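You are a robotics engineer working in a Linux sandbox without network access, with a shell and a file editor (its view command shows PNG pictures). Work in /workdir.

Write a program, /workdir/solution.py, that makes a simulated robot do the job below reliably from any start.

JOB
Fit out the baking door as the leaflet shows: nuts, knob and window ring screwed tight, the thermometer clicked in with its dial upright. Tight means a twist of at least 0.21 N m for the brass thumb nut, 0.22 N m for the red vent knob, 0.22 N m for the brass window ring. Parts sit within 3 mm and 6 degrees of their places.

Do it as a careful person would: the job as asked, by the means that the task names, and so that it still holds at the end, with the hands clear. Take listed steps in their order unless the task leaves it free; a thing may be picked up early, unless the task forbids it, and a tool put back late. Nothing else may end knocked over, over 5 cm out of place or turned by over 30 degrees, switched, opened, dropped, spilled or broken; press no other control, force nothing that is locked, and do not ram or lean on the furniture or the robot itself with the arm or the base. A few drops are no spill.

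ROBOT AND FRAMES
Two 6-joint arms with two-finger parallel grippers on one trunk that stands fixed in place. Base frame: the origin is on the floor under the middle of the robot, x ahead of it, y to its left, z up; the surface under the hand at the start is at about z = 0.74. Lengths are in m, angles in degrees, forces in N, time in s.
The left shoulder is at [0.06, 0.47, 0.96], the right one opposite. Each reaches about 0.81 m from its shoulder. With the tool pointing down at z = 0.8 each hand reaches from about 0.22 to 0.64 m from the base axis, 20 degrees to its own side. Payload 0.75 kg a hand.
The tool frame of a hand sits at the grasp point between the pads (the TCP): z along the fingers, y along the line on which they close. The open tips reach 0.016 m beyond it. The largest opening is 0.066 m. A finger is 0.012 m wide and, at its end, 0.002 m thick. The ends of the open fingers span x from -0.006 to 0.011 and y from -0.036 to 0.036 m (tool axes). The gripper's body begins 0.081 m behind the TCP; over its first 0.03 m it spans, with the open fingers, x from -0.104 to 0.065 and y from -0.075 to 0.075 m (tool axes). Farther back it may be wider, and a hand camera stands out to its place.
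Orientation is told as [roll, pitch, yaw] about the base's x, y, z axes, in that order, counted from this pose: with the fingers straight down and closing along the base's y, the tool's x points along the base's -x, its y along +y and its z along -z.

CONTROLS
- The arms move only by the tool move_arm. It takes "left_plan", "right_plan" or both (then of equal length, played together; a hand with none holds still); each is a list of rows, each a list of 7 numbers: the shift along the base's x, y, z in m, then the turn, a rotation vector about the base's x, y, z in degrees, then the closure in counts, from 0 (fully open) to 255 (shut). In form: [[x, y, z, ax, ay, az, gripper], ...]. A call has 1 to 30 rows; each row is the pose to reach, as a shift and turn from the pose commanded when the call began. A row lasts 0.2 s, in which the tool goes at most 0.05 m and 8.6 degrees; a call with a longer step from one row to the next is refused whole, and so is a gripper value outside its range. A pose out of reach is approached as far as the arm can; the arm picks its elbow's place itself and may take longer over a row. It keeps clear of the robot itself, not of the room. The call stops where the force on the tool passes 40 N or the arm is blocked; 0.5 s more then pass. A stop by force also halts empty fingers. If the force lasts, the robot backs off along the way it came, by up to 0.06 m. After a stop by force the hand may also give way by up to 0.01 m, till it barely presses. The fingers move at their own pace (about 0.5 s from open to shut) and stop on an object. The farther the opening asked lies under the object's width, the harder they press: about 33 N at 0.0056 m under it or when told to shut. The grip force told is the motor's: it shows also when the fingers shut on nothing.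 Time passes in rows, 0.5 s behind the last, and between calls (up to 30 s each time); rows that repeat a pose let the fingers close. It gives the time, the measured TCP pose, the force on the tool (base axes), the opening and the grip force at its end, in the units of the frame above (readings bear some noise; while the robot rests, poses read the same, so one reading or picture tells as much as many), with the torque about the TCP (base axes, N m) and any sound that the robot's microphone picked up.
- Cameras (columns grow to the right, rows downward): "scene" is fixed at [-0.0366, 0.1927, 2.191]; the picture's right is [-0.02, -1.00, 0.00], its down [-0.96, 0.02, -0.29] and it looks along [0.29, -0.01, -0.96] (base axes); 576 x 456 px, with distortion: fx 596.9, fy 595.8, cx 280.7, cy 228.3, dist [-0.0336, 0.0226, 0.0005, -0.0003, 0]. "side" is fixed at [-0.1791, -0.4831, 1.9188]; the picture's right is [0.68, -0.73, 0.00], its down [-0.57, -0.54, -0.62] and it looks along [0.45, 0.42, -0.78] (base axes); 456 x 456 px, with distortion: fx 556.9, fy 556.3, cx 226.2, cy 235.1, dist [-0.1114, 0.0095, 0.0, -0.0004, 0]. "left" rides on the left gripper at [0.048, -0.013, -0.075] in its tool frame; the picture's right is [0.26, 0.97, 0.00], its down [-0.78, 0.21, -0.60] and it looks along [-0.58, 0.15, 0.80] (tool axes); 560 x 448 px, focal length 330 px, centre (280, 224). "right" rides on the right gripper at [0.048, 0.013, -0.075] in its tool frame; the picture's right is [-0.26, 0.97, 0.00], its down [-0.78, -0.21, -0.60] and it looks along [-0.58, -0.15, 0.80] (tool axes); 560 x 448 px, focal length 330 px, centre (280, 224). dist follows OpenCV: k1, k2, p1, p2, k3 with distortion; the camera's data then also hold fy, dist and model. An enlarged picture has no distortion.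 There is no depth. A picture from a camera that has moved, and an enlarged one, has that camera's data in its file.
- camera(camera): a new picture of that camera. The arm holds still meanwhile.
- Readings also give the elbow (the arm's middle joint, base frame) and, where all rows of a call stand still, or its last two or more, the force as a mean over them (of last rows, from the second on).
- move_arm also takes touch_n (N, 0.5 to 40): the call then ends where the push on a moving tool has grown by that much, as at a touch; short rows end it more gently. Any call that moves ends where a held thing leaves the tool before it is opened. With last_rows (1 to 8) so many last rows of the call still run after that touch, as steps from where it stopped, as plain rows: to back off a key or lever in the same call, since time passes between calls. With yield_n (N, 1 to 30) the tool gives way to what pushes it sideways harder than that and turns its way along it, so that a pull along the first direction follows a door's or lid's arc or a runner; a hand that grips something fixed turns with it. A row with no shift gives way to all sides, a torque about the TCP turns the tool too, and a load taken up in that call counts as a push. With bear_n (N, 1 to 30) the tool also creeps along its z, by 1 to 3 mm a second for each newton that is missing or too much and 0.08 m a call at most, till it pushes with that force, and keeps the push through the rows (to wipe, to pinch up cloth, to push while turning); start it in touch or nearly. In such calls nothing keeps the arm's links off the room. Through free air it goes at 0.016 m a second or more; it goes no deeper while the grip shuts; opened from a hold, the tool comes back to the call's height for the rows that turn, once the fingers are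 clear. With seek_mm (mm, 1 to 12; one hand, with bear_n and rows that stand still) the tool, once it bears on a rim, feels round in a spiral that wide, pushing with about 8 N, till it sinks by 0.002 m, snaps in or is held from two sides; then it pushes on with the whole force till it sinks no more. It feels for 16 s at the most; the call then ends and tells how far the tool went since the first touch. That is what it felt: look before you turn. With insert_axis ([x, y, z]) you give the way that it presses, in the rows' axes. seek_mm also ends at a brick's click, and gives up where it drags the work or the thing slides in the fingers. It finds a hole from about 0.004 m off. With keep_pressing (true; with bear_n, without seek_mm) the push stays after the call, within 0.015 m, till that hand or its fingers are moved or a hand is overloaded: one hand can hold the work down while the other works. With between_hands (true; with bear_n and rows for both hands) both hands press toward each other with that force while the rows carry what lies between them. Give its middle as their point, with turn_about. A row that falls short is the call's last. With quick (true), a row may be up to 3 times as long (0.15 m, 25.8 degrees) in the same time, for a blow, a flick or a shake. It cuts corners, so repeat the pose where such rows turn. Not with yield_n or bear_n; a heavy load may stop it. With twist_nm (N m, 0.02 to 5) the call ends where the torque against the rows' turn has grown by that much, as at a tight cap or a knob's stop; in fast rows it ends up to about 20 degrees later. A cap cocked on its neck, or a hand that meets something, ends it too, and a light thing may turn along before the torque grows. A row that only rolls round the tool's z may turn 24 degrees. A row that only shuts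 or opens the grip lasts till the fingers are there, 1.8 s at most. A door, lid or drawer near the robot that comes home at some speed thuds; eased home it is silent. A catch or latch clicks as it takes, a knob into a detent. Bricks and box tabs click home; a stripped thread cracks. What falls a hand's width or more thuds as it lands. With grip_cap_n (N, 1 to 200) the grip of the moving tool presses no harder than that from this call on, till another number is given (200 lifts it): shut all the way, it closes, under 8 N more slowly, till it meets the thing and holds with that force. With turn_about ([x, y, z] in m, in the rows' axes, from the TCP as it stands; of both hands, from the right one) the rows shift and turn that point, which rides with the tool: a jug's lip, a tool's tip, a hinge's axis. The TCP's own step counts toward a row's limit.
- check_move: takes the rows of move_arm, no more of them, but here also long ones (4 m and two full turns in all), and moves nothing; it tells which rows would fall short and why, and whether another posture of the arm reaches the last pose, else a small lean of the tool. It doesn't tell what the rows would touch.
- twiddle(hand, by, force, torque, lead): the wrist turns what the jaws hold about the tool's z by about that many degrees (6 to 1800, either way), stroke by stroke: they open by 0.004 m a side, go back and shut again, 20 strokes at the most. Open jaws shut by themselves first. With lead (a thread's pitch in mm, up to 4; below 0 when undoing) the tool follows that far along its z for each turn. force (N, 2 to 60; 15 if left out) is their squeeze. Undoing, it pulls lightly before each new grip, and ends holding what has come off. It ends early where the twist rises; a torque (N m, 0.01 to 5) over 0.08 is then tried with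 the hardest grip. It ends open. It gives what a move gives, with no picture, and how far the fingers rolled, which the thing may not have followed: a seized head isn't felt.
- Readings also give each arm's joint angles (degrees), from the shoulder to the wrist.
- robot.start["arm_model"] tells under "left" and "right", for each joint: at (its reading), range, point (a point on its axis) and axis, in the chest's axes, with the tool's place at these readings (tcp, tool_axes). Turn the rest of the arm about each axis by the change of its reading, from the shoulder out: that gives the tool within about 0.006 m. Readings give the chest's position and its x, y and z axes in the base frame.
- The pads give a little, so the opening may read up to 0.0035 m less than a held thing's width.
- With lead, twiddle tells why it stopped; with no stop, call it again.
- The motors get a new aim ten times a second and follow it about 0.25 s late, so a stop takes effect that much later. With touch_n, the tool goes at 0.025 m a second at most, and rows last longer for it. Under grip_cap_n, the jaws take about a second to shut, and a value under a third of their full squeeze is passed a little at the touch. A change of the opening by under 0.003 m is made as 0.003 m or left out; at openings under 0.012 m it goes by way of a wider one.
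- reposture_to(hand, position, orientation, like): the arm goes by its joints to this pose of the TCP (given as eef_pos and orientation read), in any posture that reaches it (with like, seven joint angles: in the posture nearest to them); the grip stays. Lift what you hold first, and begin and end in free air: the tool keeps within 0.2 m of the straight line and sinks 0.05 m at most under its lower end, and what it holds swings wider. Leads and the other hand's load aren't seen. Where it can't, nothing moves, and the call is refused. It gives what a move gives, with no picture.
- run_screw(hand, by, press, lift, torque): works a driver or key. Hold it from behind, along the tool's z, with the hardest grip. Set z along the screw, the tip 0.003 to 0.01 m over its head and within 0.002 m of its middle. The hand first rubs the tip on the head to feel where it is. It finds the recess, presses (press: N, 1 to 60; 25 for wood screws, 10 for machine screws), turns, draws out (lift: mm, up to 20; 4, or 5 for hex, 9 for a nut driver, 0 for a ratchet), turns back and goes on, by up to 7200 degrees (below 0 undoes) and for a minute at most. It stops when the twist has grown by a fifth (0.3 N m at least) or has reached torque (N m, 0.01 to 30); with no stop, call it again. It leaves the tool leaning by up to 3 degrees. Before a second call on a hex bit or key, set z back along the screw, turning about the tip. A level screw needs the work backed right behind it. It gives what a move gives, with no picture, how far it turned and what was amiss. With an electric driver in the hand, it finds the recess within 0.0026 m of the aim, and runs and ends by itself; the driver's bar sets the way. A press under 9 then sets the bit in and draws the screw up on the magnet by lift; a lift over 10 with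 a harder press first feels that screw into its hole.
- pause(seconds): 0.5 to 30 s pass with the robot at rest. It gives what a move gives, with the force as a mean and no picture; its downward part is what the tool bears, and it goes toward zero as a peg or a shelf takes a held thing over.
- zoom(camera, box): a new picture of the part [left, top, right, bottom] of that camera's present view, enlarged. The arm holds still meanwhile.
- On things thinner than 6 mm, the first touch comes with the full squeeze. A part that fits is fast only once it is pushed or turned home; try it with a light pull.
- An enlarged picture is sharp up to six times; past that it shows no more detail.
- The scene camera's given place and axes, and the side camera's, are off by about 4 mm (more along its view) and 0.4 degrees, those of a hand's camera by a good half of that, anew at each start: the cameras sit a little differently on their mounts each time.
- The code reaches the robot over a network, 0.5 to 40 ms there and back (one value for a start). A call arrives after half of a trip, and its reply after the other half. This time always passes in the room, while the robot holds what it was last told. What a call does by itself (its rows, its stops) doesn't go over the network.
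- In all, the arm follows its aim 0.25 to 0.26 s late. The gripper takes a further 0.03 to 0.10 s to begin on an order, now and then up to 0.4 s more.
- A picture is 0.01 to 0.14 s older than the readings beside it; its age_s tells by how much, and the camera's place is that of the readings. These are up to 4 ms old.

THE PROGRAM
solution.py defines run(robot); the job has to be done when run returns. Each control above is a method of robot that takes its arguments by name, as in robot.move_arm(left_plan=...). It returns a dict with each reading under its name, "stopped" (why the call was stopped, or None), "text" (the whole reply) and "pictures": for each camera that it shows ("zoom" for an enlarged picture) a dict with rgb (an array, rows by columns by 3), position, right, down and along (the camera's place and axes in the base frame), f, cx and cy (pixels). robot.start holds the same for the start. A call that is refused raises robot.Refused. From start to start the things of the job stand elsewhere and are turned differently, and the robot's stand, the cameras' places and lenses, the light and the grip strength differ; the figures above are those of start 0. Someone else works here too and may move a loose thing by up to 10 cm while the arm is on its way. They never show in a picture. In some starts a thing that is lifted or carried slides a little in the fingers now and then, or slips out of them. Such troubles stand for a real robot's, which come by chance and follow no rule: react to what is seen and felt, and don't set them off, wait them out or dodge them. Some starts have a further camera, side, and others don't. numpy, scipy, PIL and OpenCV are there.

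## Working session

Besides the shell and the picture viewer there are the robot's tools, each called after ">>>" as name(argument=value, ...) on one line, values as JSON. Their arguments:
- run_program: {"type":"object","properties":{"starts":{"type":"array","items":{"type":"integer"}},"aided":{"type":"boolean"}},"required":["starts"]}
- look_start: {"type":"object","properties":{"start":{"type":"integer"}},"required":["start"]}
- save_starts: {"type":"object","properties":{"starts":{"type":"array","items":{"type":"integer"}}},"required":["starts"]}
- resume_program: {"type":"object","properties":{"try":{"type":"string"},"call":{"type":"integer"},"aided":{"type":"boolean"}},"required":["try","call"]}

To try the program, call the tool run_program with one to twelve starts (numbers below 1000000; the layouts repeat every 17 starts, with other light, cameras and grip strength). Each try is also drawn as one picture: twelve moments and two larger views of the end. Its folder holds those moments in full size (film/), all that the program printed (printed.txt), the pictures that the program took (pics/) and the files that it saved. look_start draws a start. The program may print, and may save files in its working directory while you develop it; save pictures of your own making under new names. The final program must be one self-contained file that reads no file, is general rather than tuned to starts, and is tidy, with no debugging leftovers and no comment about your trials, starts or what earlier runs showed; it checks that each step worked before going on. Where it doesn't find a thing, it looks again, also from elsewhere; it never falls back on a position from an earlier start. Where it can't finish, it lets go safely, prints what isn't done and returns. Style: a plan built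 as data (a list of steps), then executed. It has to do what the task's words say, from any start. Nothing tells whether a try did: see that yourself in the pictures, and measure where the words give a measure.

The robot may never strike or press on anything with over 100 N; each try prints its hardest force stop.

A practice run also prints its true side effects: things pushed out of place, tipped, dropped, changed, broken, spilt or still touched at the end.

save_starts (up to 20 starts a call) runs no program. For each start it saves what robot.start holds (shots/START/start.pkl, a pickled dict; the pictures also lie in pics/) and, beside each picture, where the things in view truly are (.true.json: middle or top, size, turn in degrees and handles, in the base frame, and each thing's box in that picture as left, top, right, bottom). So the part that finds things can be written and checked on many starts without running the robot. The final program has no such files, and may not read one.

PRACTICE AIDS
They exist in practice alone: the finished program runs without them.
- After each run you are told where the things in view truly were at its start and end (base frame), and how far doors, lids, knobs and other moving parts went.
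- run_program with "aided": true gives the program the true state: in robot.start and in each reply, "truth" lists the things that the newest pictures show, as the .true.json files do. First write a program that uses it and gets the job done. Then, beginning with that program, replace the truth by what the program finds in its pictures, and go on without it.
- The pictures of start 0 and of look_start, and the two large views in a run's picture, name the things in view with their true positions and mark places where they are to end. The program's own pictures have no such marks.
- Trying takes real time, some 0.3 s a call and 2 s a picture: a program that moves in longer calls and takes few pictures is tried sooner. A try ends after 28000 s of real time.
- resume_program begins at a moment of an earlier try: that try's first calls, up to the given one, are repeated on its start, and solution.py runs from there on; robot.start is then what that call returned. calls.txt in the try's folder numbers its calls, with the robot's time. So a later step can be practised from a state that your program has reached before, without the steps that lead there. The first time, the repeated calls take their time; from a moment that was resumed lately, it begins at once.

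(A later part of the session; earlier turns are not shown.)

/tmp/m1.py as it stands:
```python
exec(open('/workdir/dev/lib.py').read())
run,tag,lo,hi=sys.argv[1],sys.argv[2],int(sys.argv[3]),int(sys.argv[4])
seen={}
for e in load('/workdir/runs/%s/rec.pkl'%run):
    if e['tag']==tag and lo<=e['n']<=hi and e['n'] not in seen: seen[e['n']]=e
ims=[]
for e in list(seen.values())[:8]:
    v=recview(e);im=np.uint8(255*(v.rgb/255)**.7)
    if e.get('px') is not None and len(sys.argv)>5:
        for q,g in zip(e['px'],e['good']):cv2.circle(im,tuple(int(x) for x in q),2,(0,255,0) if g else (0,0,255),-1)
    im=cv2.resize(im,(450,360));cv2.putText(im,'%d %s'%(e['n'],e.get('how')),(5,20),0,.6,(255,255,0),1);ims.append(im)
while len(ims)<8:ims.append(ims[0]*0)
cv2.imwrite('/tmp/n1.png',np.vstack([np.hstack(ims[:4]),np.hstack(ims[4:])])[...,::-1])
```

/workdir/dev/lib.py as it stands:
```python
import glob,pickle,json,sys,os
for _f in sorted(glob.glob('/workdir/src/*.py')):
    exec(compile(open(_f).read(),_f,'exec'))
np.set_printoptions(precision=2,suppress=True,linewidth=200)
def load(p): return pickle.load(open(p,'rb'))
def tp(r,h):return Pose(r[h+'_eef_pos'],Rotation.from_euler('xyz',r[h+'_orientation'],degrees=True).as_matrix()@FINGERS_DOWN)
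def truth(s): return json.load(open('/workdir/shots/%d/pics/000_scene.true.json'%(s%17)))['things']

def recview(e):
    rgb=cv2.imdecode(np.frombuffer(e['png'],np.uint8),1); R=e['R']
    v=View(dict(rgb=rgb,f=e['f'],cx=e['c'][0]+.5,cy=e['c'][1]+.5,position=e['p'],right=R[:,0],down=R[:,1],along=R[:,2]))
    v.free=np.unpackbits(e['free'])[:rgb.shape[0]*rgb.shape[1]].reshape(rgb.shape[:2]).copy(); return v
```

```bash
cd /workdir; grep -v -E "glide|settle|swing|  open|  press|slide|door (left|right)|TEXT|fingers \[" runs/018_start73/dev.txt | sed -e 's/array//g' | cut -c1-190 | sed -n '6,120p'
```

```text
[46 124] fingers True 6 [ -0.42  -0.2    0.52   1.8    1.78   0.49  11.88 -12.62   2.22  -0.03   0.03   0.9    0.15   0.    -0.02   0.24  -3.94  -1.11   0.72   0.25   0.06  -0.06]
[46 124] ===== drop sight glass 0 real 335
[46 124] take sight glass right 30 24 0 [ 591.06 -202.39  740.  ] tilt 0
[50 137] locate fitted sight glass share 0.92 n 59 sc 0.41 d [-2.16  2.19 -0.57 -0.03  0.02  0.  ] tilt 0.0 T [(([ 190., -281.,    6.]), 171.0, 0)]
[74 162] survey [0.4  0.08 0.74] 0.2239864353903737 [('sight glass', ([ 592., -202.,  740.]), 0), ('bush', ([ 348., -260.,  740.]), 0), ('window ring', ([ 601., -340.,  740.]), 0), ('thermom
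[74 162] dropped sight glass [(([ 192., -282.,    6.]), 171.0, 0)]
[74 162] ===== fit sight glass 0 real 447
[74 162] take sight glass right 30 24 0 [ 591.66 -202.14  740.  ] tilt 0
[78 182] locate fitted sight glass share 0.95 n 63 sc 0.41 d [-0.86  0.31 -0.47 -0.02  0.03  0.01] tilt 0.0 T [(([ 192., -282.,    6.]), 171.0, 0)]
[83 188] put [ 80. -65.  44.] yaw 45 tilt 0
[87 194] refine sight_held sight glass share 0.81 n 46 sc 0.59 d [-0.01 -0.59  0.41  0.32 -0.29  0.15] tilt 0.6 T [(([ 80., -66.,  74.]), -141.0, 1)]
[98 210] lowered -0.0 miss [-0.12 -0.68  0.01] [-1.02  1.    0.09]
[102 212] locate sight_seated sight glass share 0.47 n 19 sc 0.51 d [-0.76 -1.35  2.2  -0.    0.01 -0.  ] tilt 0.0 T [(([ 80., -65.,  50.]), -142.0, 0)]
[102 212] seated sight glass False -0.0
[106 216] locate sight_seated sight glass share 0.67 n 36 sc 0.59 d [ 1.25  1.53 -2.61  0.04 -0.1  -0.  ] tilt 0.1 T [(([ 80., -65.,  50.]), -142.0, 0)]
[106 216] seated sight glass True -2.6
[106 216] ===== drop bush 0 real 618
[106 216] take bush right 45 0 0 [ 347.56 -260.12  740.  ] tilt 0
[109 231] locate fitted bush share 0.98 n 103 sc 0.46 d [-0.36  1.55  0.14  0.01 -0.01 -0.  ] tilt 0.0 T [(([ -51., -339.,   14.]), -3.0, 0)]
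[133 255] survey [0.4  0.08 0.74] 0.2239864353903737 [('bush', ([ 348., -259.,  740.]), 0), ('window ring', ([ 601., -340.,  740.]), 0), ('thermometer', ([397., 649., 767.]), 90), ('spacer',
[133 255] dropped bush [(([ -51., -337.,   14.]), 9.0, 0)]
[133 255] ===== fit bush 0 real 742
[133 255] take bush right 45 0 0 [ 347.93 -258.52  740.  ] tilt 0
[136 278] locate fitted bush share 0.98 n 103 sc 0.47 d [ 0.    1.56  0.36  0.01 -0.01 -0.  ] tilt 0.0 T [(([ -51., -337.,   14.]), 9.0, 0)]
[140 284] put [-110. -120.   32.] yaw 15 tilt 0
[144 290] refine sight_held bush share 0.71 n 56 sc 0.53 d [ 0.22  0.27  0.29  0.58 -0.41  0.  ] tilt 0.8 T [(([-109., -120.,   66.]), 23.0, 0)]
[144 290] locate sight_held bush share 0.75 n 61 sc 0.52 d [-0.24 -0.52 -0.   -1.9   1.07 -0.01] tilt 2.1 T [(([-109., -120.,   66.]), 23.0, 0)]
[150 298] lowered -0.2 miss [-1.04 -0.86  0.16] [-1.35  0.65  0.02]
[152 301] take bush left 270 0 0 [288.36 -39.36 772.  ] tilt 0
[159 323] locate fitted bush share 0.92 n 97 sc 0.53 d [-0.04  0.38 -0.74 -0.01 -0.01 -0.  ] tilt 0.0 T [(([-109., -120.,   46.]), 22.0, 0)]
[166 335] put [80. 65. 20.] yaw 45 tilt 0
[170 340] refine sight_held bush share 0.73 n 61 sc 0.60 d [ 0.78 -0.59  0.01 -0.55 -0.63  0.  ] tilt 0.8 T [(([80., 65., 70.]), 52.0, 0)]
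[170 340] locate sight_held bush share 0.74 n 62 sc 0.60 d [ 0.81 -0.63 -0.01 -0.61 -0.68  0.  ] tilt 0.9 T [(([80., 65., 70.]), 52.0, 0)]
[184 360] lowered -0.4 miss [-1.24  0.6   0.42] [0.89 1.29 0.58]
[188 362] locate sight_seated bush share 0.70 n 73 sc 0.56 d [ 0.45 -0.69 -0.24  0.   -0.01 -0.  ] tilt 0.0 T [(([80., 65., 34.]), 52.0, 0)]
[188 362] seated bush True -0.7
[188 362] ===== drop window ring 0 real 1092
[188 362] take window ring right 345 32 0 [ 600.7  -340.16  740.  ] tilt 0
[193 379] locate fitted window ring share 0.75 n 125 sc 0.44 d [-1.92  2.01  1.88 -0.08 -0.07  0.  ] tilt 0.1 T [(([ 200., -419.,   12.]), 63.0, 0)]
[193 379] locate fitted window ring share 0.75 n 125 sc 0.43 d [-1.92  2.01  1.88 -0.08 -0.06  0.  ] tilt 0.1 T [(([ 200., -419.,   12.]), 63.0, 0)]
[193 379] locate fitted window ring share 0.17 n 35 sc 0.62 d [12.84  6.47 -0.49  0.02  0.01 59.75] tilt 90.0 T [(([ 200., -419.,   12.]), 63.0, 0)]
[193 379] locate fitted window ring share 0.36 n 65 sc 0.40 d [ 0.81  0.93 -1.31 -0.02  0.01  0.01] tilt 180.0 T [(([ 200., -419.,   12.]), 63.0, 0)]
[216 405] survey [0.4  0.08 0.74] 0.2239864353903737 [('window ring', ([ 562., -306.,  768.]), 90), ('thermometer', ([397., 649., 767.]), 90), ('spacer', ([381., 352., 740.]), 0), ('spacer',
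[216 405] dropped window ring [(([ 152., -379.,   26.]), 45.0, 140)]
[216 405] ===== fit window ring 0 real 1231
[216 405] take window ring right 270 44 0 [ 561.95 -305.79  767.6 ] tilt 90
[220 431] locate fitted window ring share 0.21 n 38 sc 0.60 d [-0.67  1.81 -0.4  -0.23 -0.37 -0.56] tilt 90.4 T [(([ 152., -379.,   26.]), 45.0, 140)]
[220 431] locate fitted window ring share 0.20 n 36 sc 0.51 d [-2.25  2.32  0.13 -0.   -0.   -0.  ] tilt 0.0 T [(([ 152., -379.,   26.]), 45.0, 140)]
[220 431] locate fitted window ring share 0.27 n 39 sc 0.58 d [-8.58 13.98  0.11 -0.51  0.03 -6.03] tilt 90.5 T [(([ 152., -379.,   26.]), 45.0, 140)]
[220 431] locate fitted window ring share 0.18 n 35 sc 0.60 d [-5.08  7.32  0.08 -0.01  0.    0.  ] tilt 180.0 T [(([ 152., -379.,   26.]), 45.0, 140)]
[221 431] locate fitted window ring share 0.23 n 43 sc 0.63 d [ 0.32  2.07 -0.42 -0.44 -0.71  0.14] tilt 90.8 T [(([ 152., -379.,   26.]), 45.0, 140)]
[221 431] locate fitted window ring share 0.29 n 62 sc 0.61 d [-1.67  2.   -0.45 -0.02  0.01 -0.04] tilt 0.0 T [(([ 152., -379.,   26.]), 45.0, 140)]
[221 431] locate fitted window ring share 0.29 n 52 sc 0.64 d [ -11.52   19.98   -0.43   -0.47    0.8  -119.49] tilt 90.8 T [(([ 152., -379.,   26.]), 45.0, 140)]
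[221 431] locate fitted window ring share 0.26 n 63 sc 0.57 d [-2.19  1.29 -1.19  0.01 -0.04  0.01] tilt 180.0 T [(([ 152., -379.,   26.]), 45.0, 140)]
[224 449] locate fitted window ring share 0.35 n 69 sc 0.56 d [18.88 -3.84 -0.66 -0.11 -0.24 13.43] tilt 90.3 T [(([ 152., -379.,   26.]), 45.0, 140)]
[224 449] locate fitted window ring share 0.37 n 84 sc 0.66 d [ 0.23  3.06 -0.75  0.01  0.03  0.  ] tilt 0.0 T [(([ 152., -379.,   26.]), 45.0, 140)]
[224 449] locate fitted window ring share 0.43 n 85 sc 0.52 d [   7.26   11.19    0.1    -0.41    0.56 -107.02] tilt 90.6 T [(([ 152., -379.,   26.]), 45.0, 140)]
[224 449] locate fitted window ring share 0.35 n 85 sc 0.61 d [-0.9   3.02 -0.52  0.02  0.04  0.  ] tilt 180.0 T [(([ 152., -379.,   26.]), 45.0, 140)]
[226 463] locate fitted window ring share 0.26 n 48 sc 0.61 d [ -3.68  -2.31  -0.64   0.39   0.5  -12.39] tilt 89.4 T [(([ 152., -379.,   26.]), 45.0, 140)]
[226 463] locate fitted window ring share 0.33 n 76 sc 0.67 d [-1.04  8.41  1.71  0.03 -0.02 -0.  ] tilt 0.0 T [(([ 152., -379.,   26.]), 45.0, 140)]
[226 463] locate fitted window ring share 0.51 n 96 sc 0.33 d [-40.57   8.94   1.42  -1.04   1.03 -89.74] tilt 91.3 T [(([ 152., -379.,   26.]), 45.0, 140)]
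[226 463] locate fitted window ring share 0.27 n 65 sc 0.64 d [-1.12  8.19  1.05 -0.01 -0.   -0.  ] tilt 180.0 T [(([ 152., -379.,   26.]), 45.0, 140)]
[226 463] take window ring right 270 88 0 [ 511.18 -302.52  769.02] tilt 91
[229 487] locate fitted window ring share 0.33 n 59 sc 0.64 d [ 0.95 11.86 -0.01 -0.    1.16  0.47] tilt 92.5 T [(([ 152., -379.,   26.]), 45.0, 140)]
[229 487] locate fitted window ring share 0.19 n 43 sc 0.55 d [13.39  9.3   0.19 -0.    0.   -0.  ] tilt 0.0 T [(([ 152., -379.,   26.]), 45.0, 140)]
[229 487] locate fitted window ring share 0.30 n 54 sc 0.63 d [ -9.51  23.72  -0.72   0.52  -0.51 -89.17] tilt 89.3 T [(([ 152., -379.,   26.]), 45.0, 140)]
[229 487] locate fitted window ring share 0.17 n 41 sc 0.64 d [11.6  10.37  0.21  0.   -0.01 -0.  ] tilt 180.0 T [(([ 152., -379.,   26.]), 45.0, 140)]
[230 487] locate fitted window ring share 0.40 n 65 sc 0.67 d [ 2.92 22.11  0.63  0.   -0.96 -0.11] tilt 90.4 T [(([ 152., -379.,   26.]), 45.0, 140)]
[230 487] locate fitted window ring share 0.32 n 73 sc 0.56 d [28.45  3.14 -1.02  0.01  0.01 -0.  ] tilt 0.0 T [(([ 152., -379.,   26.]), 45.0, 140)]
[230 487] locate fitted window ring share 0.40 n 74 sc 0.61 d [   9.81   21.41   -0.38   -0.09    0.13 -109.18] tilt 90.1 T [(([ 152., -379.,   26.]), 45.0, 140)]
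[230 487] locate fitted window ring share 0.33 n 80 sc 0.53 d [25.55  7.18  1.    0.03 -0.03 -0.  ] tilt 180.0 T [(([ 152., -379.,   26.]), 45.0, 140)]
[233 504] locate fitted window ring share 0.34 n 71 sc 0.60 d [22.18  7.17 -0.71  0.01 -0.   -5.69] tilt 91.3 T [(([ 152., -379.,   26.]), 45.0, 140)]
[233 504] locate fitted window ring share 0.37 n 85 sc 0.72 d [25.4   4.94  0.86 -0.   -0.03 -0.  ] tilt 0.0 T [(([ 152., -379.,   26.]), 45.0, 140)]
[233 504] locate fitted window ring share 0.39 n 76 sc 0.61 d [  14.23   20.53   -0.94    0.94   -1.3  -108.4 ] tilt 88.6 T [(([ 152., -379.,   26.]), 45.0, 140)]
[233 504] locate fitted window ring share 0.33 n 78 sc 0.64 d [27.84  6.09  0.11 -0.02 -0.   -0.  ] tilt 180.0 T [(([ 152., -379.,   26.]), 45.0, 140)]
[235 522] locate fitted window ring share 0.45 n 63 sc 0.20 d [-36.17  -1.43   0.37  -0.01   1.86  -0.08] tilt 93.2 T [(([ 152., -379.,   26.]), 45.0, 140)]
[235 522] locate fitted window ring share 0.34 n 79 sc 0.55 d [28.92 12.   -0.99  0.01 -0.01  0.  ] tilt 0.0 T [(([ 152., -379.,   26.]), 45.0, 140)]
[235 522] locate fitted window ring share 0.42 n 56 sc 0.15 d [-48.14  11.12   0.64  -2.42   2.42 -89.83] tilt 93.1 T [(([ 152., -379.,   26.]), 45.0, 140)]
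[235 522] locate fitted window ring share 0.29 n 70 sc 0.65 d [30.17 12.92  0.4   0.01  0.01 -0.  ] tilt 180.0 T [(([ 152., -379.,   26.]), 45.0, 140)]
[243 548] TROUBLE the fingers did not close on the window ring ['fit', 'fetch', 'take', 'pinch']
[243 548] ===== fit window ring 1 real 1574
[260 561] survey [0.4  0.08 0.74] 0.2239864353903737 [('window ring', ([ 560., -303.,  768.]), 90), ('thermometer', ([397., 649., 767.]), 90), ('spacer', ([581., 353., 740.]), 0), ('spacer',
[260 561] take window ring right 270 44 0 [ 560.32 -303.48  767.6 ] tilt 90
[264 596] locate fitted window ring share 0.19 n 35 sc 0.65 d [ 0.09 -0.09 -0.88 -0.06 -0.11  0.35] tilt 90.1 T [(([ 152., -379.,   26.]), 45.0, 140)]
[264 596] locate fitted window ring share 0.28 n 59 sc 0.69 d [-0.24 -0.08  0.34  0.   -0.   -0.  ] tilt 0.0 T [(([ 152., -379.,   26.]), 45.0, 140)]
[264 596] locate fitted window ring share 0.22 n 33 sc 0.56 d [ -7.22  12.7    0.17  -0.67   0.07 -11.27] tilt 90.7 T [(([ 152., -379.,   26.]), 45.0, 140)]
[264 596] locate fitted window ring share 0.18 n 40 sc 0.57 d [-2.69  3.08  0.34  0.01 -0.02 -0.01] tilt 180.0 T [(([ 152., -379.,   26.]), 45.0, 140)]
[265 596] locate fitted window ring share 0.26 n 49 sc 0.66 d [ 1.22  2.02 -1.45  0.34  0.66  5.79] tilt 89.3 T [(([ 152., -379.,   26.]), 45.0, 140)]
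[265 596] locate fitted window ring share 0.29 n 62 sc 0.59 d [-0.26 -0.01 -0.11 -0.   -0.   -0.01] tilt 0.0 T [(([ 152., -379.,   26.]), 45.0, 140)]
[265 596] locate fitted window ring share 0.42 n 51 sc 0.32 d [-39.1   31.76   0.03  -0.39   0.39 -89.46] tilt 90.5 T [(([ 152., -379.,   26.]), 45.0, 140)]
[265 596] locate fitted window ring share 0.27 n 67 sc 0.66 d [ 1.33  1.92 -0.65  0.01 -0.01 -0.01] tilt 180.0 T [(([ 152., -379.,   26.]), 45.0, 140)]
[268 613] locate fitted window ring share 0.37 n 72 sc 0.62 d [20.58 -6.24  0.44 -0.59 -1.2   8.86] tilt 91.3 T [(([ 152., -379.,   26.]), 45.0, 140)]
[268 613] locate fitted window ring share 0.36 n 82 sc 0.65 d [ 2.16  1.13 -0.66 -0.02  0.03  0.  ] tilt 0.0 T [(([ 152., -379.,   26.]), 45.0, 140)]
[268 613] locate fitted window ring share 0.46 n 88 sc 0.63 d [ -14.71   13.86    0.04   -0.16    0.19 -101.2 ] tilt 90.2 T [(([ 152., -379.,   26.]), 45.0, 140)]
[268 613] locate fitted window ring share 0.38 n 93 sc 0.70 d [ 0.78  0.96 -0.66 -0.02  0.04 -0.  ] tilt 180.0 T [(([ 152., -379.,   26.]), 45.0, 140)]
[270 627] locate fitted window ring share 0.27 n 37 sc 0.55 d [-13.48  -1.49  -0.78   0.21   0.47  11.51] tilt 89.5 T [(([ 152., -379.,   26.]), 45.0, 140)]
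[270 627] locate fitted window ring share 0.31 n 70 sc 0.67 d [ 1.02  6.48  1.3  -0.01 -0.02 -0.  ] tilt 0.0 T [(([ 152., -379.,   26.]), 45.0, 140)]
[270 627] locate fitted window ring share 0.52 n 64 sc 0.51 d [-38.02  16.91  -0.08   0.55  -0.54 -89.92] tilt 89.3 T [(([ 152., -379.,   26.]), 45.0, 140)]
[270 627] locate fitted window ring share 0.33 n 79 sc 0.63 d [ 2.12  7.63  0.64  0.02 -0.   -0.  ] tilt 180.0 T [(([ 152., -379.,   26.]), 45.0, 140)]
[270 627] take window ring right 270 88 0 [ 511.94 -292.5   767.52] tilt 89
[273 652] locate fitted window ring share 0.29 n 52 sc 0.68 d [ 1.4   3.24 -0.58  0.01 -0.34  2.57] tilt 89.0 T [(([ 152., -379.,   26.]), 45.0, 140)]
[273 652] locate fitted window ring share 0.21 n 46 sc 0.58 d [14.33 -0.82  0.09  0.   -0.   -0.  ] tilt 0.0 T [(([ 152., -379.,   26.]), 45.0, 140)]
[273 652] locate fitted window ring share 0.30 n 30 sc 0.62 d [ 9.32 10.43 -0.06  0.86 -0.04 -5.36] tilt 89.1 T [(([ 152., -379.,   26.]), 45.0, 140)]
[273 652] locate fitted window ring share 0.18 n 44 sc 0.72 d [14.07  2.67 -0.4  -0.01  0.02  0.  ] tilt 180.0 T [(([ 152., -379.,   26.]), 45.0, 140)]
[274 652] locate fitted window ring share 0.37 n 67 sc 0.68 d [ 21.56   0.18  -1.08  -0.03  -0.31 -14.36] tilt 89.0 T [(([ 152., -379.,   26.]), 45.0, 140)]
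[274 652] locate fitted window ring share 0.37 n 83 sc 0.59 d [26.31 -5.57 -0.85  0.02 -0.01 -0.  ] tilt 0.0 T [(([ 152., -379.,   26.]), 45.0, 140)]
[274 652] locate fitted window ring share 0.45 n 82 sc 0.63 d [  11.78   16.04   -0.83    0.25   -0.43 -120.62] tilt 89.6 T [(([ 152., -379.,   26.]), 45.0, 140)]
[274 652] locate fitted window ring share 0.37 n 90 sc 0.62 d [26.22 -3.78 -0.78 -0.    0.01 -0.01] tilt 180.0 T [(([ 152., -379.,   26.]), 45.0, 140)]
[277 665] locate fitted window ring share 0.38 n 75 sc 0.64 d [20.98 -1.79 -0.29  0.02  0.2  -9.07] tilt 89.5 T [(([ 152., -379.,   26.]), 45.0, 140)]
[277 665] locate fitted window ring share 0.34 n 78 sc 0.66 d [26.25 -5.31 -0.36 -0.02  0.01  0.  ] tilt 0.0 T [(([ 152., -379.,   26.]), 45.0, 140)]
[277 665] locate fitted window ring share 0.43 n 86 sc 0.65 d [  15.38   10.27   -0.64    0.28   -0.37 -106.89] tilt 89.6 T [(([ 152., -379.,   26.]), 45.0, 140)]
[277 665] locate fitted window ring share 0.29 n 69 sc 0.69 d [26.74 -5.02  0.26  0.01 -0.   -0.  ] tilt 180.0 T [(([ 152., -379.,   26.]), 45.0, 140)]
[279 678] locate fitted window ring share 0.35 n 66 sc 0.51 d [-2.71 -9.92  0.1  -0.03 -1.82 -0.9 ] tilt 87.5 T [(([ 152., -379.,   26.]), 45.0, 140)]
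[279 678] locate fitted window ring share 0.32 n 75 sc 0.61 d [27.53  1.67  0.52  0.03  0.01  0.  ] tilt 0.0 T [(([ 152., -379.,   26.]), 45.0, 140)]
[279 678] locate fitted window ring share 0.33 n 60 sc 0.62 d [ 20.01   5.69  -0.43   0.05  -0.05 -89.53] tilt 89.9 T [(([ 152., -379.,   26.]), 45.0, 140)]
```

```bash
cd /workdir; export OMP_NUM_THREADS=1; python3 /tmp/m1.py 018_start73 "window ring" 215 275 1; grep -E "^\[(17[0-9]|18[0-4]|20[3-9]|21[0-9]) " runs/018_start82/dev.txt | cut -c1-330 | head -50; cat src/40_arm.py
```

```text
[170 388]   glide l z 808.5 miss [ 2.48  0.23 -0.5  -0.14 -0.09 -0.18] w 65.9
[172 392]   settle [ 0.04 -0.56  1.22] [ 0.07 -0.87 -0.12] q [  28.   22.  146.  -77.   56. -169.]
[173 394]   slide [ 11.86   1.53 -32.3 ] went [ 12.64   2.37 -31.77  -0.2   -0.16   0.37] F [-3.3 -0.6  5.5]
[174 395]   slide [ 0.26 -0.46 -1.73] went [ 0.44 -0.58 -1.4   0.   -0.    0.11] F [-4.6 -1.1  5.3]
[175 396]   open 0 w 52.4 32.7 went [-0.5  -0.11 -0.1   0.03  0.13 -0.05]
[175 396] put [-103.32  310.21   65.  ] yaw 80 tilt 180
[176 398] TROUBLE the left arm fell short ['flip', '_lay', 'put', 'hover', 'travel', 'rise', 'glide', 'drive', 'send', 'follow']
[176 398] ===== flip thermometer 1 real 1149
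[176 398] put [-110.71  338.98   27.62] yaw 9 tilt 91
[179 409]   glide l z 899.4 miss [ 1.08  0.04 -1.88 -0.09  0.35 -0.08] w 52.4
[180 410]   swing l 1 q [ 27.   1. 144. -65.  63. 165.] miss [ 1.4  -0.   -2.22 -0.27  0.09  0.03]
[182 412]   slide [ 0.  0. -4.] went [ 0.46 -0.79 -3.09  0.02  0.06 -0.06] F [0.7 2.  2.8]
[183 413] TROUBLE the left arm fell short ['recover', 'put_back', 'lower', 'slide', 'shift', 'follow']
[183 413] ===== flip thermometer 2 real 1199
[183 413] put [-110.71  338.98   27.62] yaw 9 tilt 91
[184 415]   glide l z 899.5 miss [ 1.19  0.87  3.97 -0.35 -1.02  0.08] w 52.4
[203 440]   slide [-0.33 -0.06 -4.  ] went [ 0.15 -0.07 -2.2  -0.03 -0.14  0.06] F [-6.2  0.8 13.7]
[204 441]   slide [-0.4  -0.02 -4.  ] went [ 0.13 -0.15 -0.28 -0.25 -0.51 -0.21] F [-10.3   3.4  24.3]
[204 441] lowered 0.0 miss [-0.93  0.11 -0.03] [ 0.58  0.24 -0.53]
[205 442]   open 66 w 65.9 0.0 went [-0.06  0.41 -2.61 -0.05  0.52  0.39]
[206 444]   glide l z 822.0 miss [ 2.01  1.15  2.93  0.56 -0.96 -0.19] w 65.9
[208 445]   open 66 w 65.9 0.0 went [-0.17 -0.61  5.14 -0.68 -0.21 -0.1 ]
[209 446]   glide r z 1056.2 miss [-0.29  0.59 -1.2  -0.1  -0.02  0.13] w 65.9
[211 448] TROUBLE the left arm fell short ['recover', 'survey', 'clear_for', 'park', 'travel', 'rise', 'glide', 'drive', 'send', 'follow']
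[212 449]   open 66 w 65.9 0.1 went [-0.3  -0.01  0.3   0.08 -0.09 -0.02]
[213 450] Traceback (most recent call last):


# ---------------------------------------------------------------------------------- one arm

FULL_OPENING = 0.066
TCP = np.zeros(3)


class Arm:
    """Moves one arm to true poses.

    A joint sticks until its aim leads it by more than its friction band, so each move adds that
    lead. Rows without a turn are followed most exactly, so fine moves are plain shifts.
    """
    STIFFNESS = np.array([3.2, 3.1, 5.2, 0.4, 1.2, 0.22])
    MOUNT_SIGMA = np.array([3, 2.5, 3.5, 0.25, 0.25, 0.25])

    def __init__(self, robot, side):
        self.robot, self.side = robot, side
        self.outward = 1 if side == "left" else -1
        self.shoulder = np.array([0.06, 0.47 * self.outward, 0.96])
        self.nominal, self.chain = Chain(self.shoulder), Chain(self.shoulder)
        self.note(robot.start)
        self.opening = FULL_OPENING
        self.told_mount = self.read_pose.inverse() @ View(robot.start["pictures"][side]).told
        self.mount = self.told_mount
        self.errors = np.zeros(len(Chain.SIGMA) + 6)
        self.sightings = []
        self.heard = ""
        self.regain_aim()

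    def note(self, reply):
        """Keep this arm's readings of a reply."""
        axes = Rotation.from_euler("xyz", reply[f"{self.side}_orientation"], degrees=True).as_matrix()
        self.read_pose = Pose(reply[f"{self.side}_eef_pos"], axes @ FINGERS_DOWN)
        self.q = self.nominal.joints(self.read_pose)
        self.joint_readings = list(reply[f"{self.side}_joint angles"])
        self.width = float(reply[f"{self.side}_grip_width"])
        self.twist = -float(self.read_pose.R[:, 2] @ reply[f"{self.side}_torque"])

    @property
    def tool(self):
        return self.chain.tool(self.q)

    @property
    def lead(self):
        return self.solved(self.nominal, self.aim) - self.q - self.sag(self.q)

    def solved(self, chain, tool):
        q = chain.joints(tool)
        if q is None:
            raise Trouble(f"the {self.side} arm cannot reach that far")
        return q

    @staticmethod
    def sag(q):
        """The lead that each joint needs to bear the arm's weight."""
        upper, fore, hand = levers(q)
        return -np.array([0, 0.6 + 1.2 * upper + 0.2 * hand, 0.88 * fore + 0.13 * hand - 0.45, 0, 0.1 + 0.2 * hand, 0])

    @staticmethod
    def band(q):
        """The further lead at which each joint begins to move."""
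        upper, fore, hand = levers(q)
        shoulder, elbow = 0.52 + 0.55 * abs(upper) + 0.3 * fore + 0.15 * hand, 0.52 + 0.08 * hand
        return np.array([0.17, shoulder, elbow, 0.15, 0.3, 0.22])

    def miss(self, goal, tip=TCP):
        return goal.apply(tip) - self.tool.apply(tip)

    # -- motion

    def regain_aim(self):
        """Command the pose that is read, so that the commanded pose is known exactly."""
        angles = Rotation.from_matrix(self.read_pose.R @ FINGERS_DOWN).as_euler("xyz", degrees=True)
        self.aim, self.astray = self.read_pose, False
        self.note(self.robot.reposture_to(hand=self.side, position=self.aim.p.tolist(), orientation=angles.tolist(),
                                          like=self.joint_readings))

    def follow(self, aims, **options):
        """Send these aims as rows, with more rows and calls where they lie far apart."""
        aims, closure = list(aims), 255 * (1 - self.opening / FULL_OPENING)
        while aims:
            rows = [np.zeros(6)]
            while aims and norm(rows[-1][3:]) < 150:
                row = aims[0].offset_from(self.aim) * np.repeat([MM, 1], 3)
                shift, turn = np.split(row - rows[-1], 2)
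                rolls = norm(shift) < 0.02 * MM and norm(np.cross(turn, aims[0].R[:, 2])) < 0.02
                parts = int(1 + max(norm(shift) / 0.049, norm(turn) / (23.5 if rolls else 8.5)))
                if len(rows) + parts > 31 and len(rows) > 1:
                    break
                rows += list(np.linspace(rows[-1], row, parts + 1)[1:])
                end = aims.pop(0)
            plan = [np.r_[row, closure].round(6).tolist() for row in rows[1:]]
            reply = self.robot.move_arm(**{f"{self.side}_plan": plan}, **options)
            self.note(reply)
            self.heard += reply["text"]
            self.aim = end
            if reply["stopped"] or "out of reach" in reply["text"]:
                self.aim, self.astray = self.nominal.tool(self.q + self.sag(self.q)), True
                raise Trouble(f"the {self.side} arm {reply['stopped'] or 'fell short'}")

    def send(self, aims, **options):
        """Lead the aim through these joint angles."""
        poses, last = [], self.q + self.lead
        for q in aims:
            change = np.abs(q - last)
            parts = int(1 + max(change[:5].max() / 8, change[5] / (23 if change[:5].max() < 1e-4 else 8)))
            poses += [self.nominal.tool(step + self.sag(step)) for step in np.linspace(last, q, parts + 1)[1:]]
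            last = q
        self.follow(poses, **options)

    def shift(self, *shifts):
        self.follow([self.aim.shifted(shift) for shift in shifts])

    def slide(self, way):
        """Shift in short rows."""
        self.shift(*np.linspace(0, 1, int(2 + norm(way) / (4 * MM)))[1:, None] * way)

    def drive(self, path, push=0, **options):
        """Take the joints through a path; push is a further lead."""
        last, lead = self.q, np.clip(self.lead, -self.band(self.q), self.band(self.q))
        aims = []
        for q in path:
            step = np.where(np.abs(q - last) > 0.02, q - last, 0)
            ahead = np.where(step != 0, np.sign(step) * self.band(q), lead)
            if not aims and np.abs(ahead - lead).max() > 0.5:
                aims.append(last + lead + 0.8 * (ahead - lead) + push)
            last, lead = last + step, ahead
            aims.append(last + lead + push)
        self.send(aims, **options)
        if norm(self.miss(self.chain.tool(last))) > 0.02:
            self.relax()
            raise Trouble(f"the {self.side} arm is held up")

    def relax(self):
        """Stop pushing: friction alone holds the arm where it is."""
        self.send([self.q])

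    def sinking(self, depth):
        """By how much each joint turns when the tool goes straight down by so much."""
        return self.solved(self.chain, self.tool.raised(-depth)) - self.q

    def pushing(self, tip, newtons):
        """The joints' leads with which this point of the tool frame presses straight down."""
        drops = [(self.tool.apply(tip) - self.chain.tool(self.q + 0.01 * e).apply(tip))[2] for e in np.eye(6)]
        friction = np.clip(self.sinking(3 * MM) / 0.15, -1, 1) * self.band(self.q)
        return newtons * np.degrees(drops) / 0.01 / self.STIFFNESS + friction

    def glide(self, goal, step=0.03):
        """Move in a straight line, slowing toward the end."""
        start, way = self.tool, goal.offset_from(self.tool)
        count = int(1 + 1.4 * max(norm(way[:3]) * MM / step, norm(way[3:]) / 8))
        shares = np.sin(np.pi / 2 * np.arange(1, count + 1) / count)
        self.drive([self.solved(self.chain, start.nudged(share * way)) for share in shares])

    def swing(self, *stations):
        """Move joint by joint through these joint angles."""
        path, last = [], self.q
        for q in stations:
            way = self.chain.tool(q).offset_from(self.chain.tool(last))
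            count = int(1 + max(norm(way[:3]) / 40, norm(way[3:]) / 7.5, np.abs(q - last).max() / 9))
            path += [last + (q - last) * (k + 1) / count for k in range(count)]
            last = q
        self.drive(path + [last])

    def settle(self, goal, tip, within):
        """Come down onto the goal, again and again from the same side, until the tip stands over its place."""
        self.glide(goal, 0.015)
        sense = np.array([1, 1, np.sign(self.sinking(0.01)[2]), 0, 0, 0])
        back = self.nominal.links(self.q - sense * (2.3 * self.band(self.q) + 0.15))[1] - self.nominal.links(self.q)[1]
        back = back * min(1, 0.04 / norm(back)) + 5 * MM * UP
        for _ in range(6):
            miss = self.miss(goal, tip)
            if norm(miss) > 0.012:
                self.glide(goal, 0.015)
                continue
            self.shift(*(miss + share * back for share in (0.8, 1, 0.6, 0.3, 0.12, 0.04, 0)))
            miss = self.miss(goal, tip)
            if norm(miss[:2]) < within and abs(miss[2]) < 2 * MM:
                return

    def press(self, tip, newtons, wiggle=0):
        """Press straight down with the tip for a moment, rolling to and fro by wiggle."""
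        lead, push = self.lead, self.pushing(tip, newtons) + self.sinking(2 * MM)
        rising = [self.q + lead + share * (push - lead) for share in (0.4, 0.7, 1)]
        self.send(rising + [rising[-1] + turn * wiggle * np.eye(6)[5] for turn in (1, -1, 0)])

    def open(self, opening):
        """Move the fingers, with the joints relaxed; an opening of 0 grips."""
        self.opening = opening
        self.send([self.q] * 2)

    # -- the hand camera

    def look(self, points=None):
        """A picture from the hand camera, enlarged around these points if any are given."""
        if points is None:
            picture = self.robot.camera(camera=self.side)["pictures"][self.side]
        else:
            local = (self.tool @ self.mount).local(points)
            pixels = np.array([280, 224]) + 330 * local[:, :2] / np.maximum(local[:, 2:], 0.01)
            half = np.array([1.25, 1]) * np.clip((np.ptp(pixels, axis=0) / [2.5, 2]).max(), 50, 224)
            middle = np.clip((pixels.min(0) + pixels.max(0)) / 2, half, [560, 448] - half)
            box = np.r_[middle - half, middle + half].tolist()
            picture = self.robot.zoom(camera=self.side, box=box)["pictures"]["zoom"]
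        view = View(picture)
        self.read_pose = view.told @ self.told_mount.inverse()
        self.q = self.nominal.joints(self.read_pose)
        view.pose = self.tool @ self.mount
        for hull in Hand.jaws(self.width):
            view.cover(self.tool.apply(hull), view.f / 110)
        return view

    def sight_fingers(self, views):
        """Find where the camera truly sits on the hand: in the mean of its views only the fingers stay sharp."""
        mean = copy(views[0])
        mean.smooth, mean.free = np.mean([view.smooth for view in views], 0), np.ones_like(mean.free)
        matches = [Match(mean, Hand.outline(self.width), lambda x: self.told_mount.nudged(x).inverse(),
                         self.MOUNT_SIGMA, (16, 10, 5, 3, 2), start, faint=5) for start in grid(10, 4, np.eye(6)[:3])]
        match = max(matches, key=lambda match: match.share - match.scatter)
        if match.share < 0.8:
            return False
        self.sightings.append((None, self.told_mount.nudged(match.x), match.covariance(0.1, 0.02)))
        self.calibrate()
        return True

    def calibrate(self):
        """Fit the arm's and the camera's errors to all the camera poses that were measured."""
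        def misses(errors):
            chain, mount = Chain(self.shoulder, errors[:-6]), self.told_mount.nudged(errors[-6:])
            return np.concatenate([weight @ (mount if q is None else chain.tool(q) @ mount).offset_from(seen)
                                   for (q, seen, _), weight in zip(self.sightings, weights)] + [errors / sigma])

        sigma = np.r_[Chain.SIGMA, self.MOUNT_SIGMA]
        weights = [np.linalg.inv(np.linalg.cholesky(spread)) for _, _, spread in self.sightings]
        self.errors = least_squares(misses, self.errors, loss="soft_l1", f_scale=2.5, x_scale=sigma, max_nfev=12).x
        self.chain, self.mount = Chain(self.shoulder, self.errors[:-6]), self.told_mount.nudged(self.errors[-6:])

    def sight_door(self, view, door, rough=False):
        """Measure the camera's pose against the door in this view and let the arm's model agree with it here.

        Gives whether the door was found; None if too little of it is in sight.
        """
        sigma, reaches = [2, 2, 2, 0.5, 0.5, 0.5], (8, 5, 3, 2)
        if rough:
            view.pose = turned_onto_spots(view, door.apply(DOOR.RIVETS))
            sigma, reaches = [12, 12, 12, 3, 3, 3], (14, 9, 6, 3, 2)
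        match = Match(view, DOOR.outline, lambda x: view.pose.nudged(x).inverse() @ door, sigma, reaches)
        if match.share < 0.6 or match.count < (90 if rough else 35):
            return False if match.share < 0.4 and len(match.rows) > 60 else None
        self.sightings.append((self.q, view.pose.nudged(match.x), match.covariance(0.25, 0.05)))
        self.calibrate()
        eye = self.tool @ self.mount
        match = Match(view, DOOR.outline, lambda x: eye.nudged(x).inverse() @ door, [0.3] * 3 + [0.05] * 3, (3, 2))
        self.chain.base = eye.nudged(match.x) @ eye.inverse() @ self.chain.base
        return True
```

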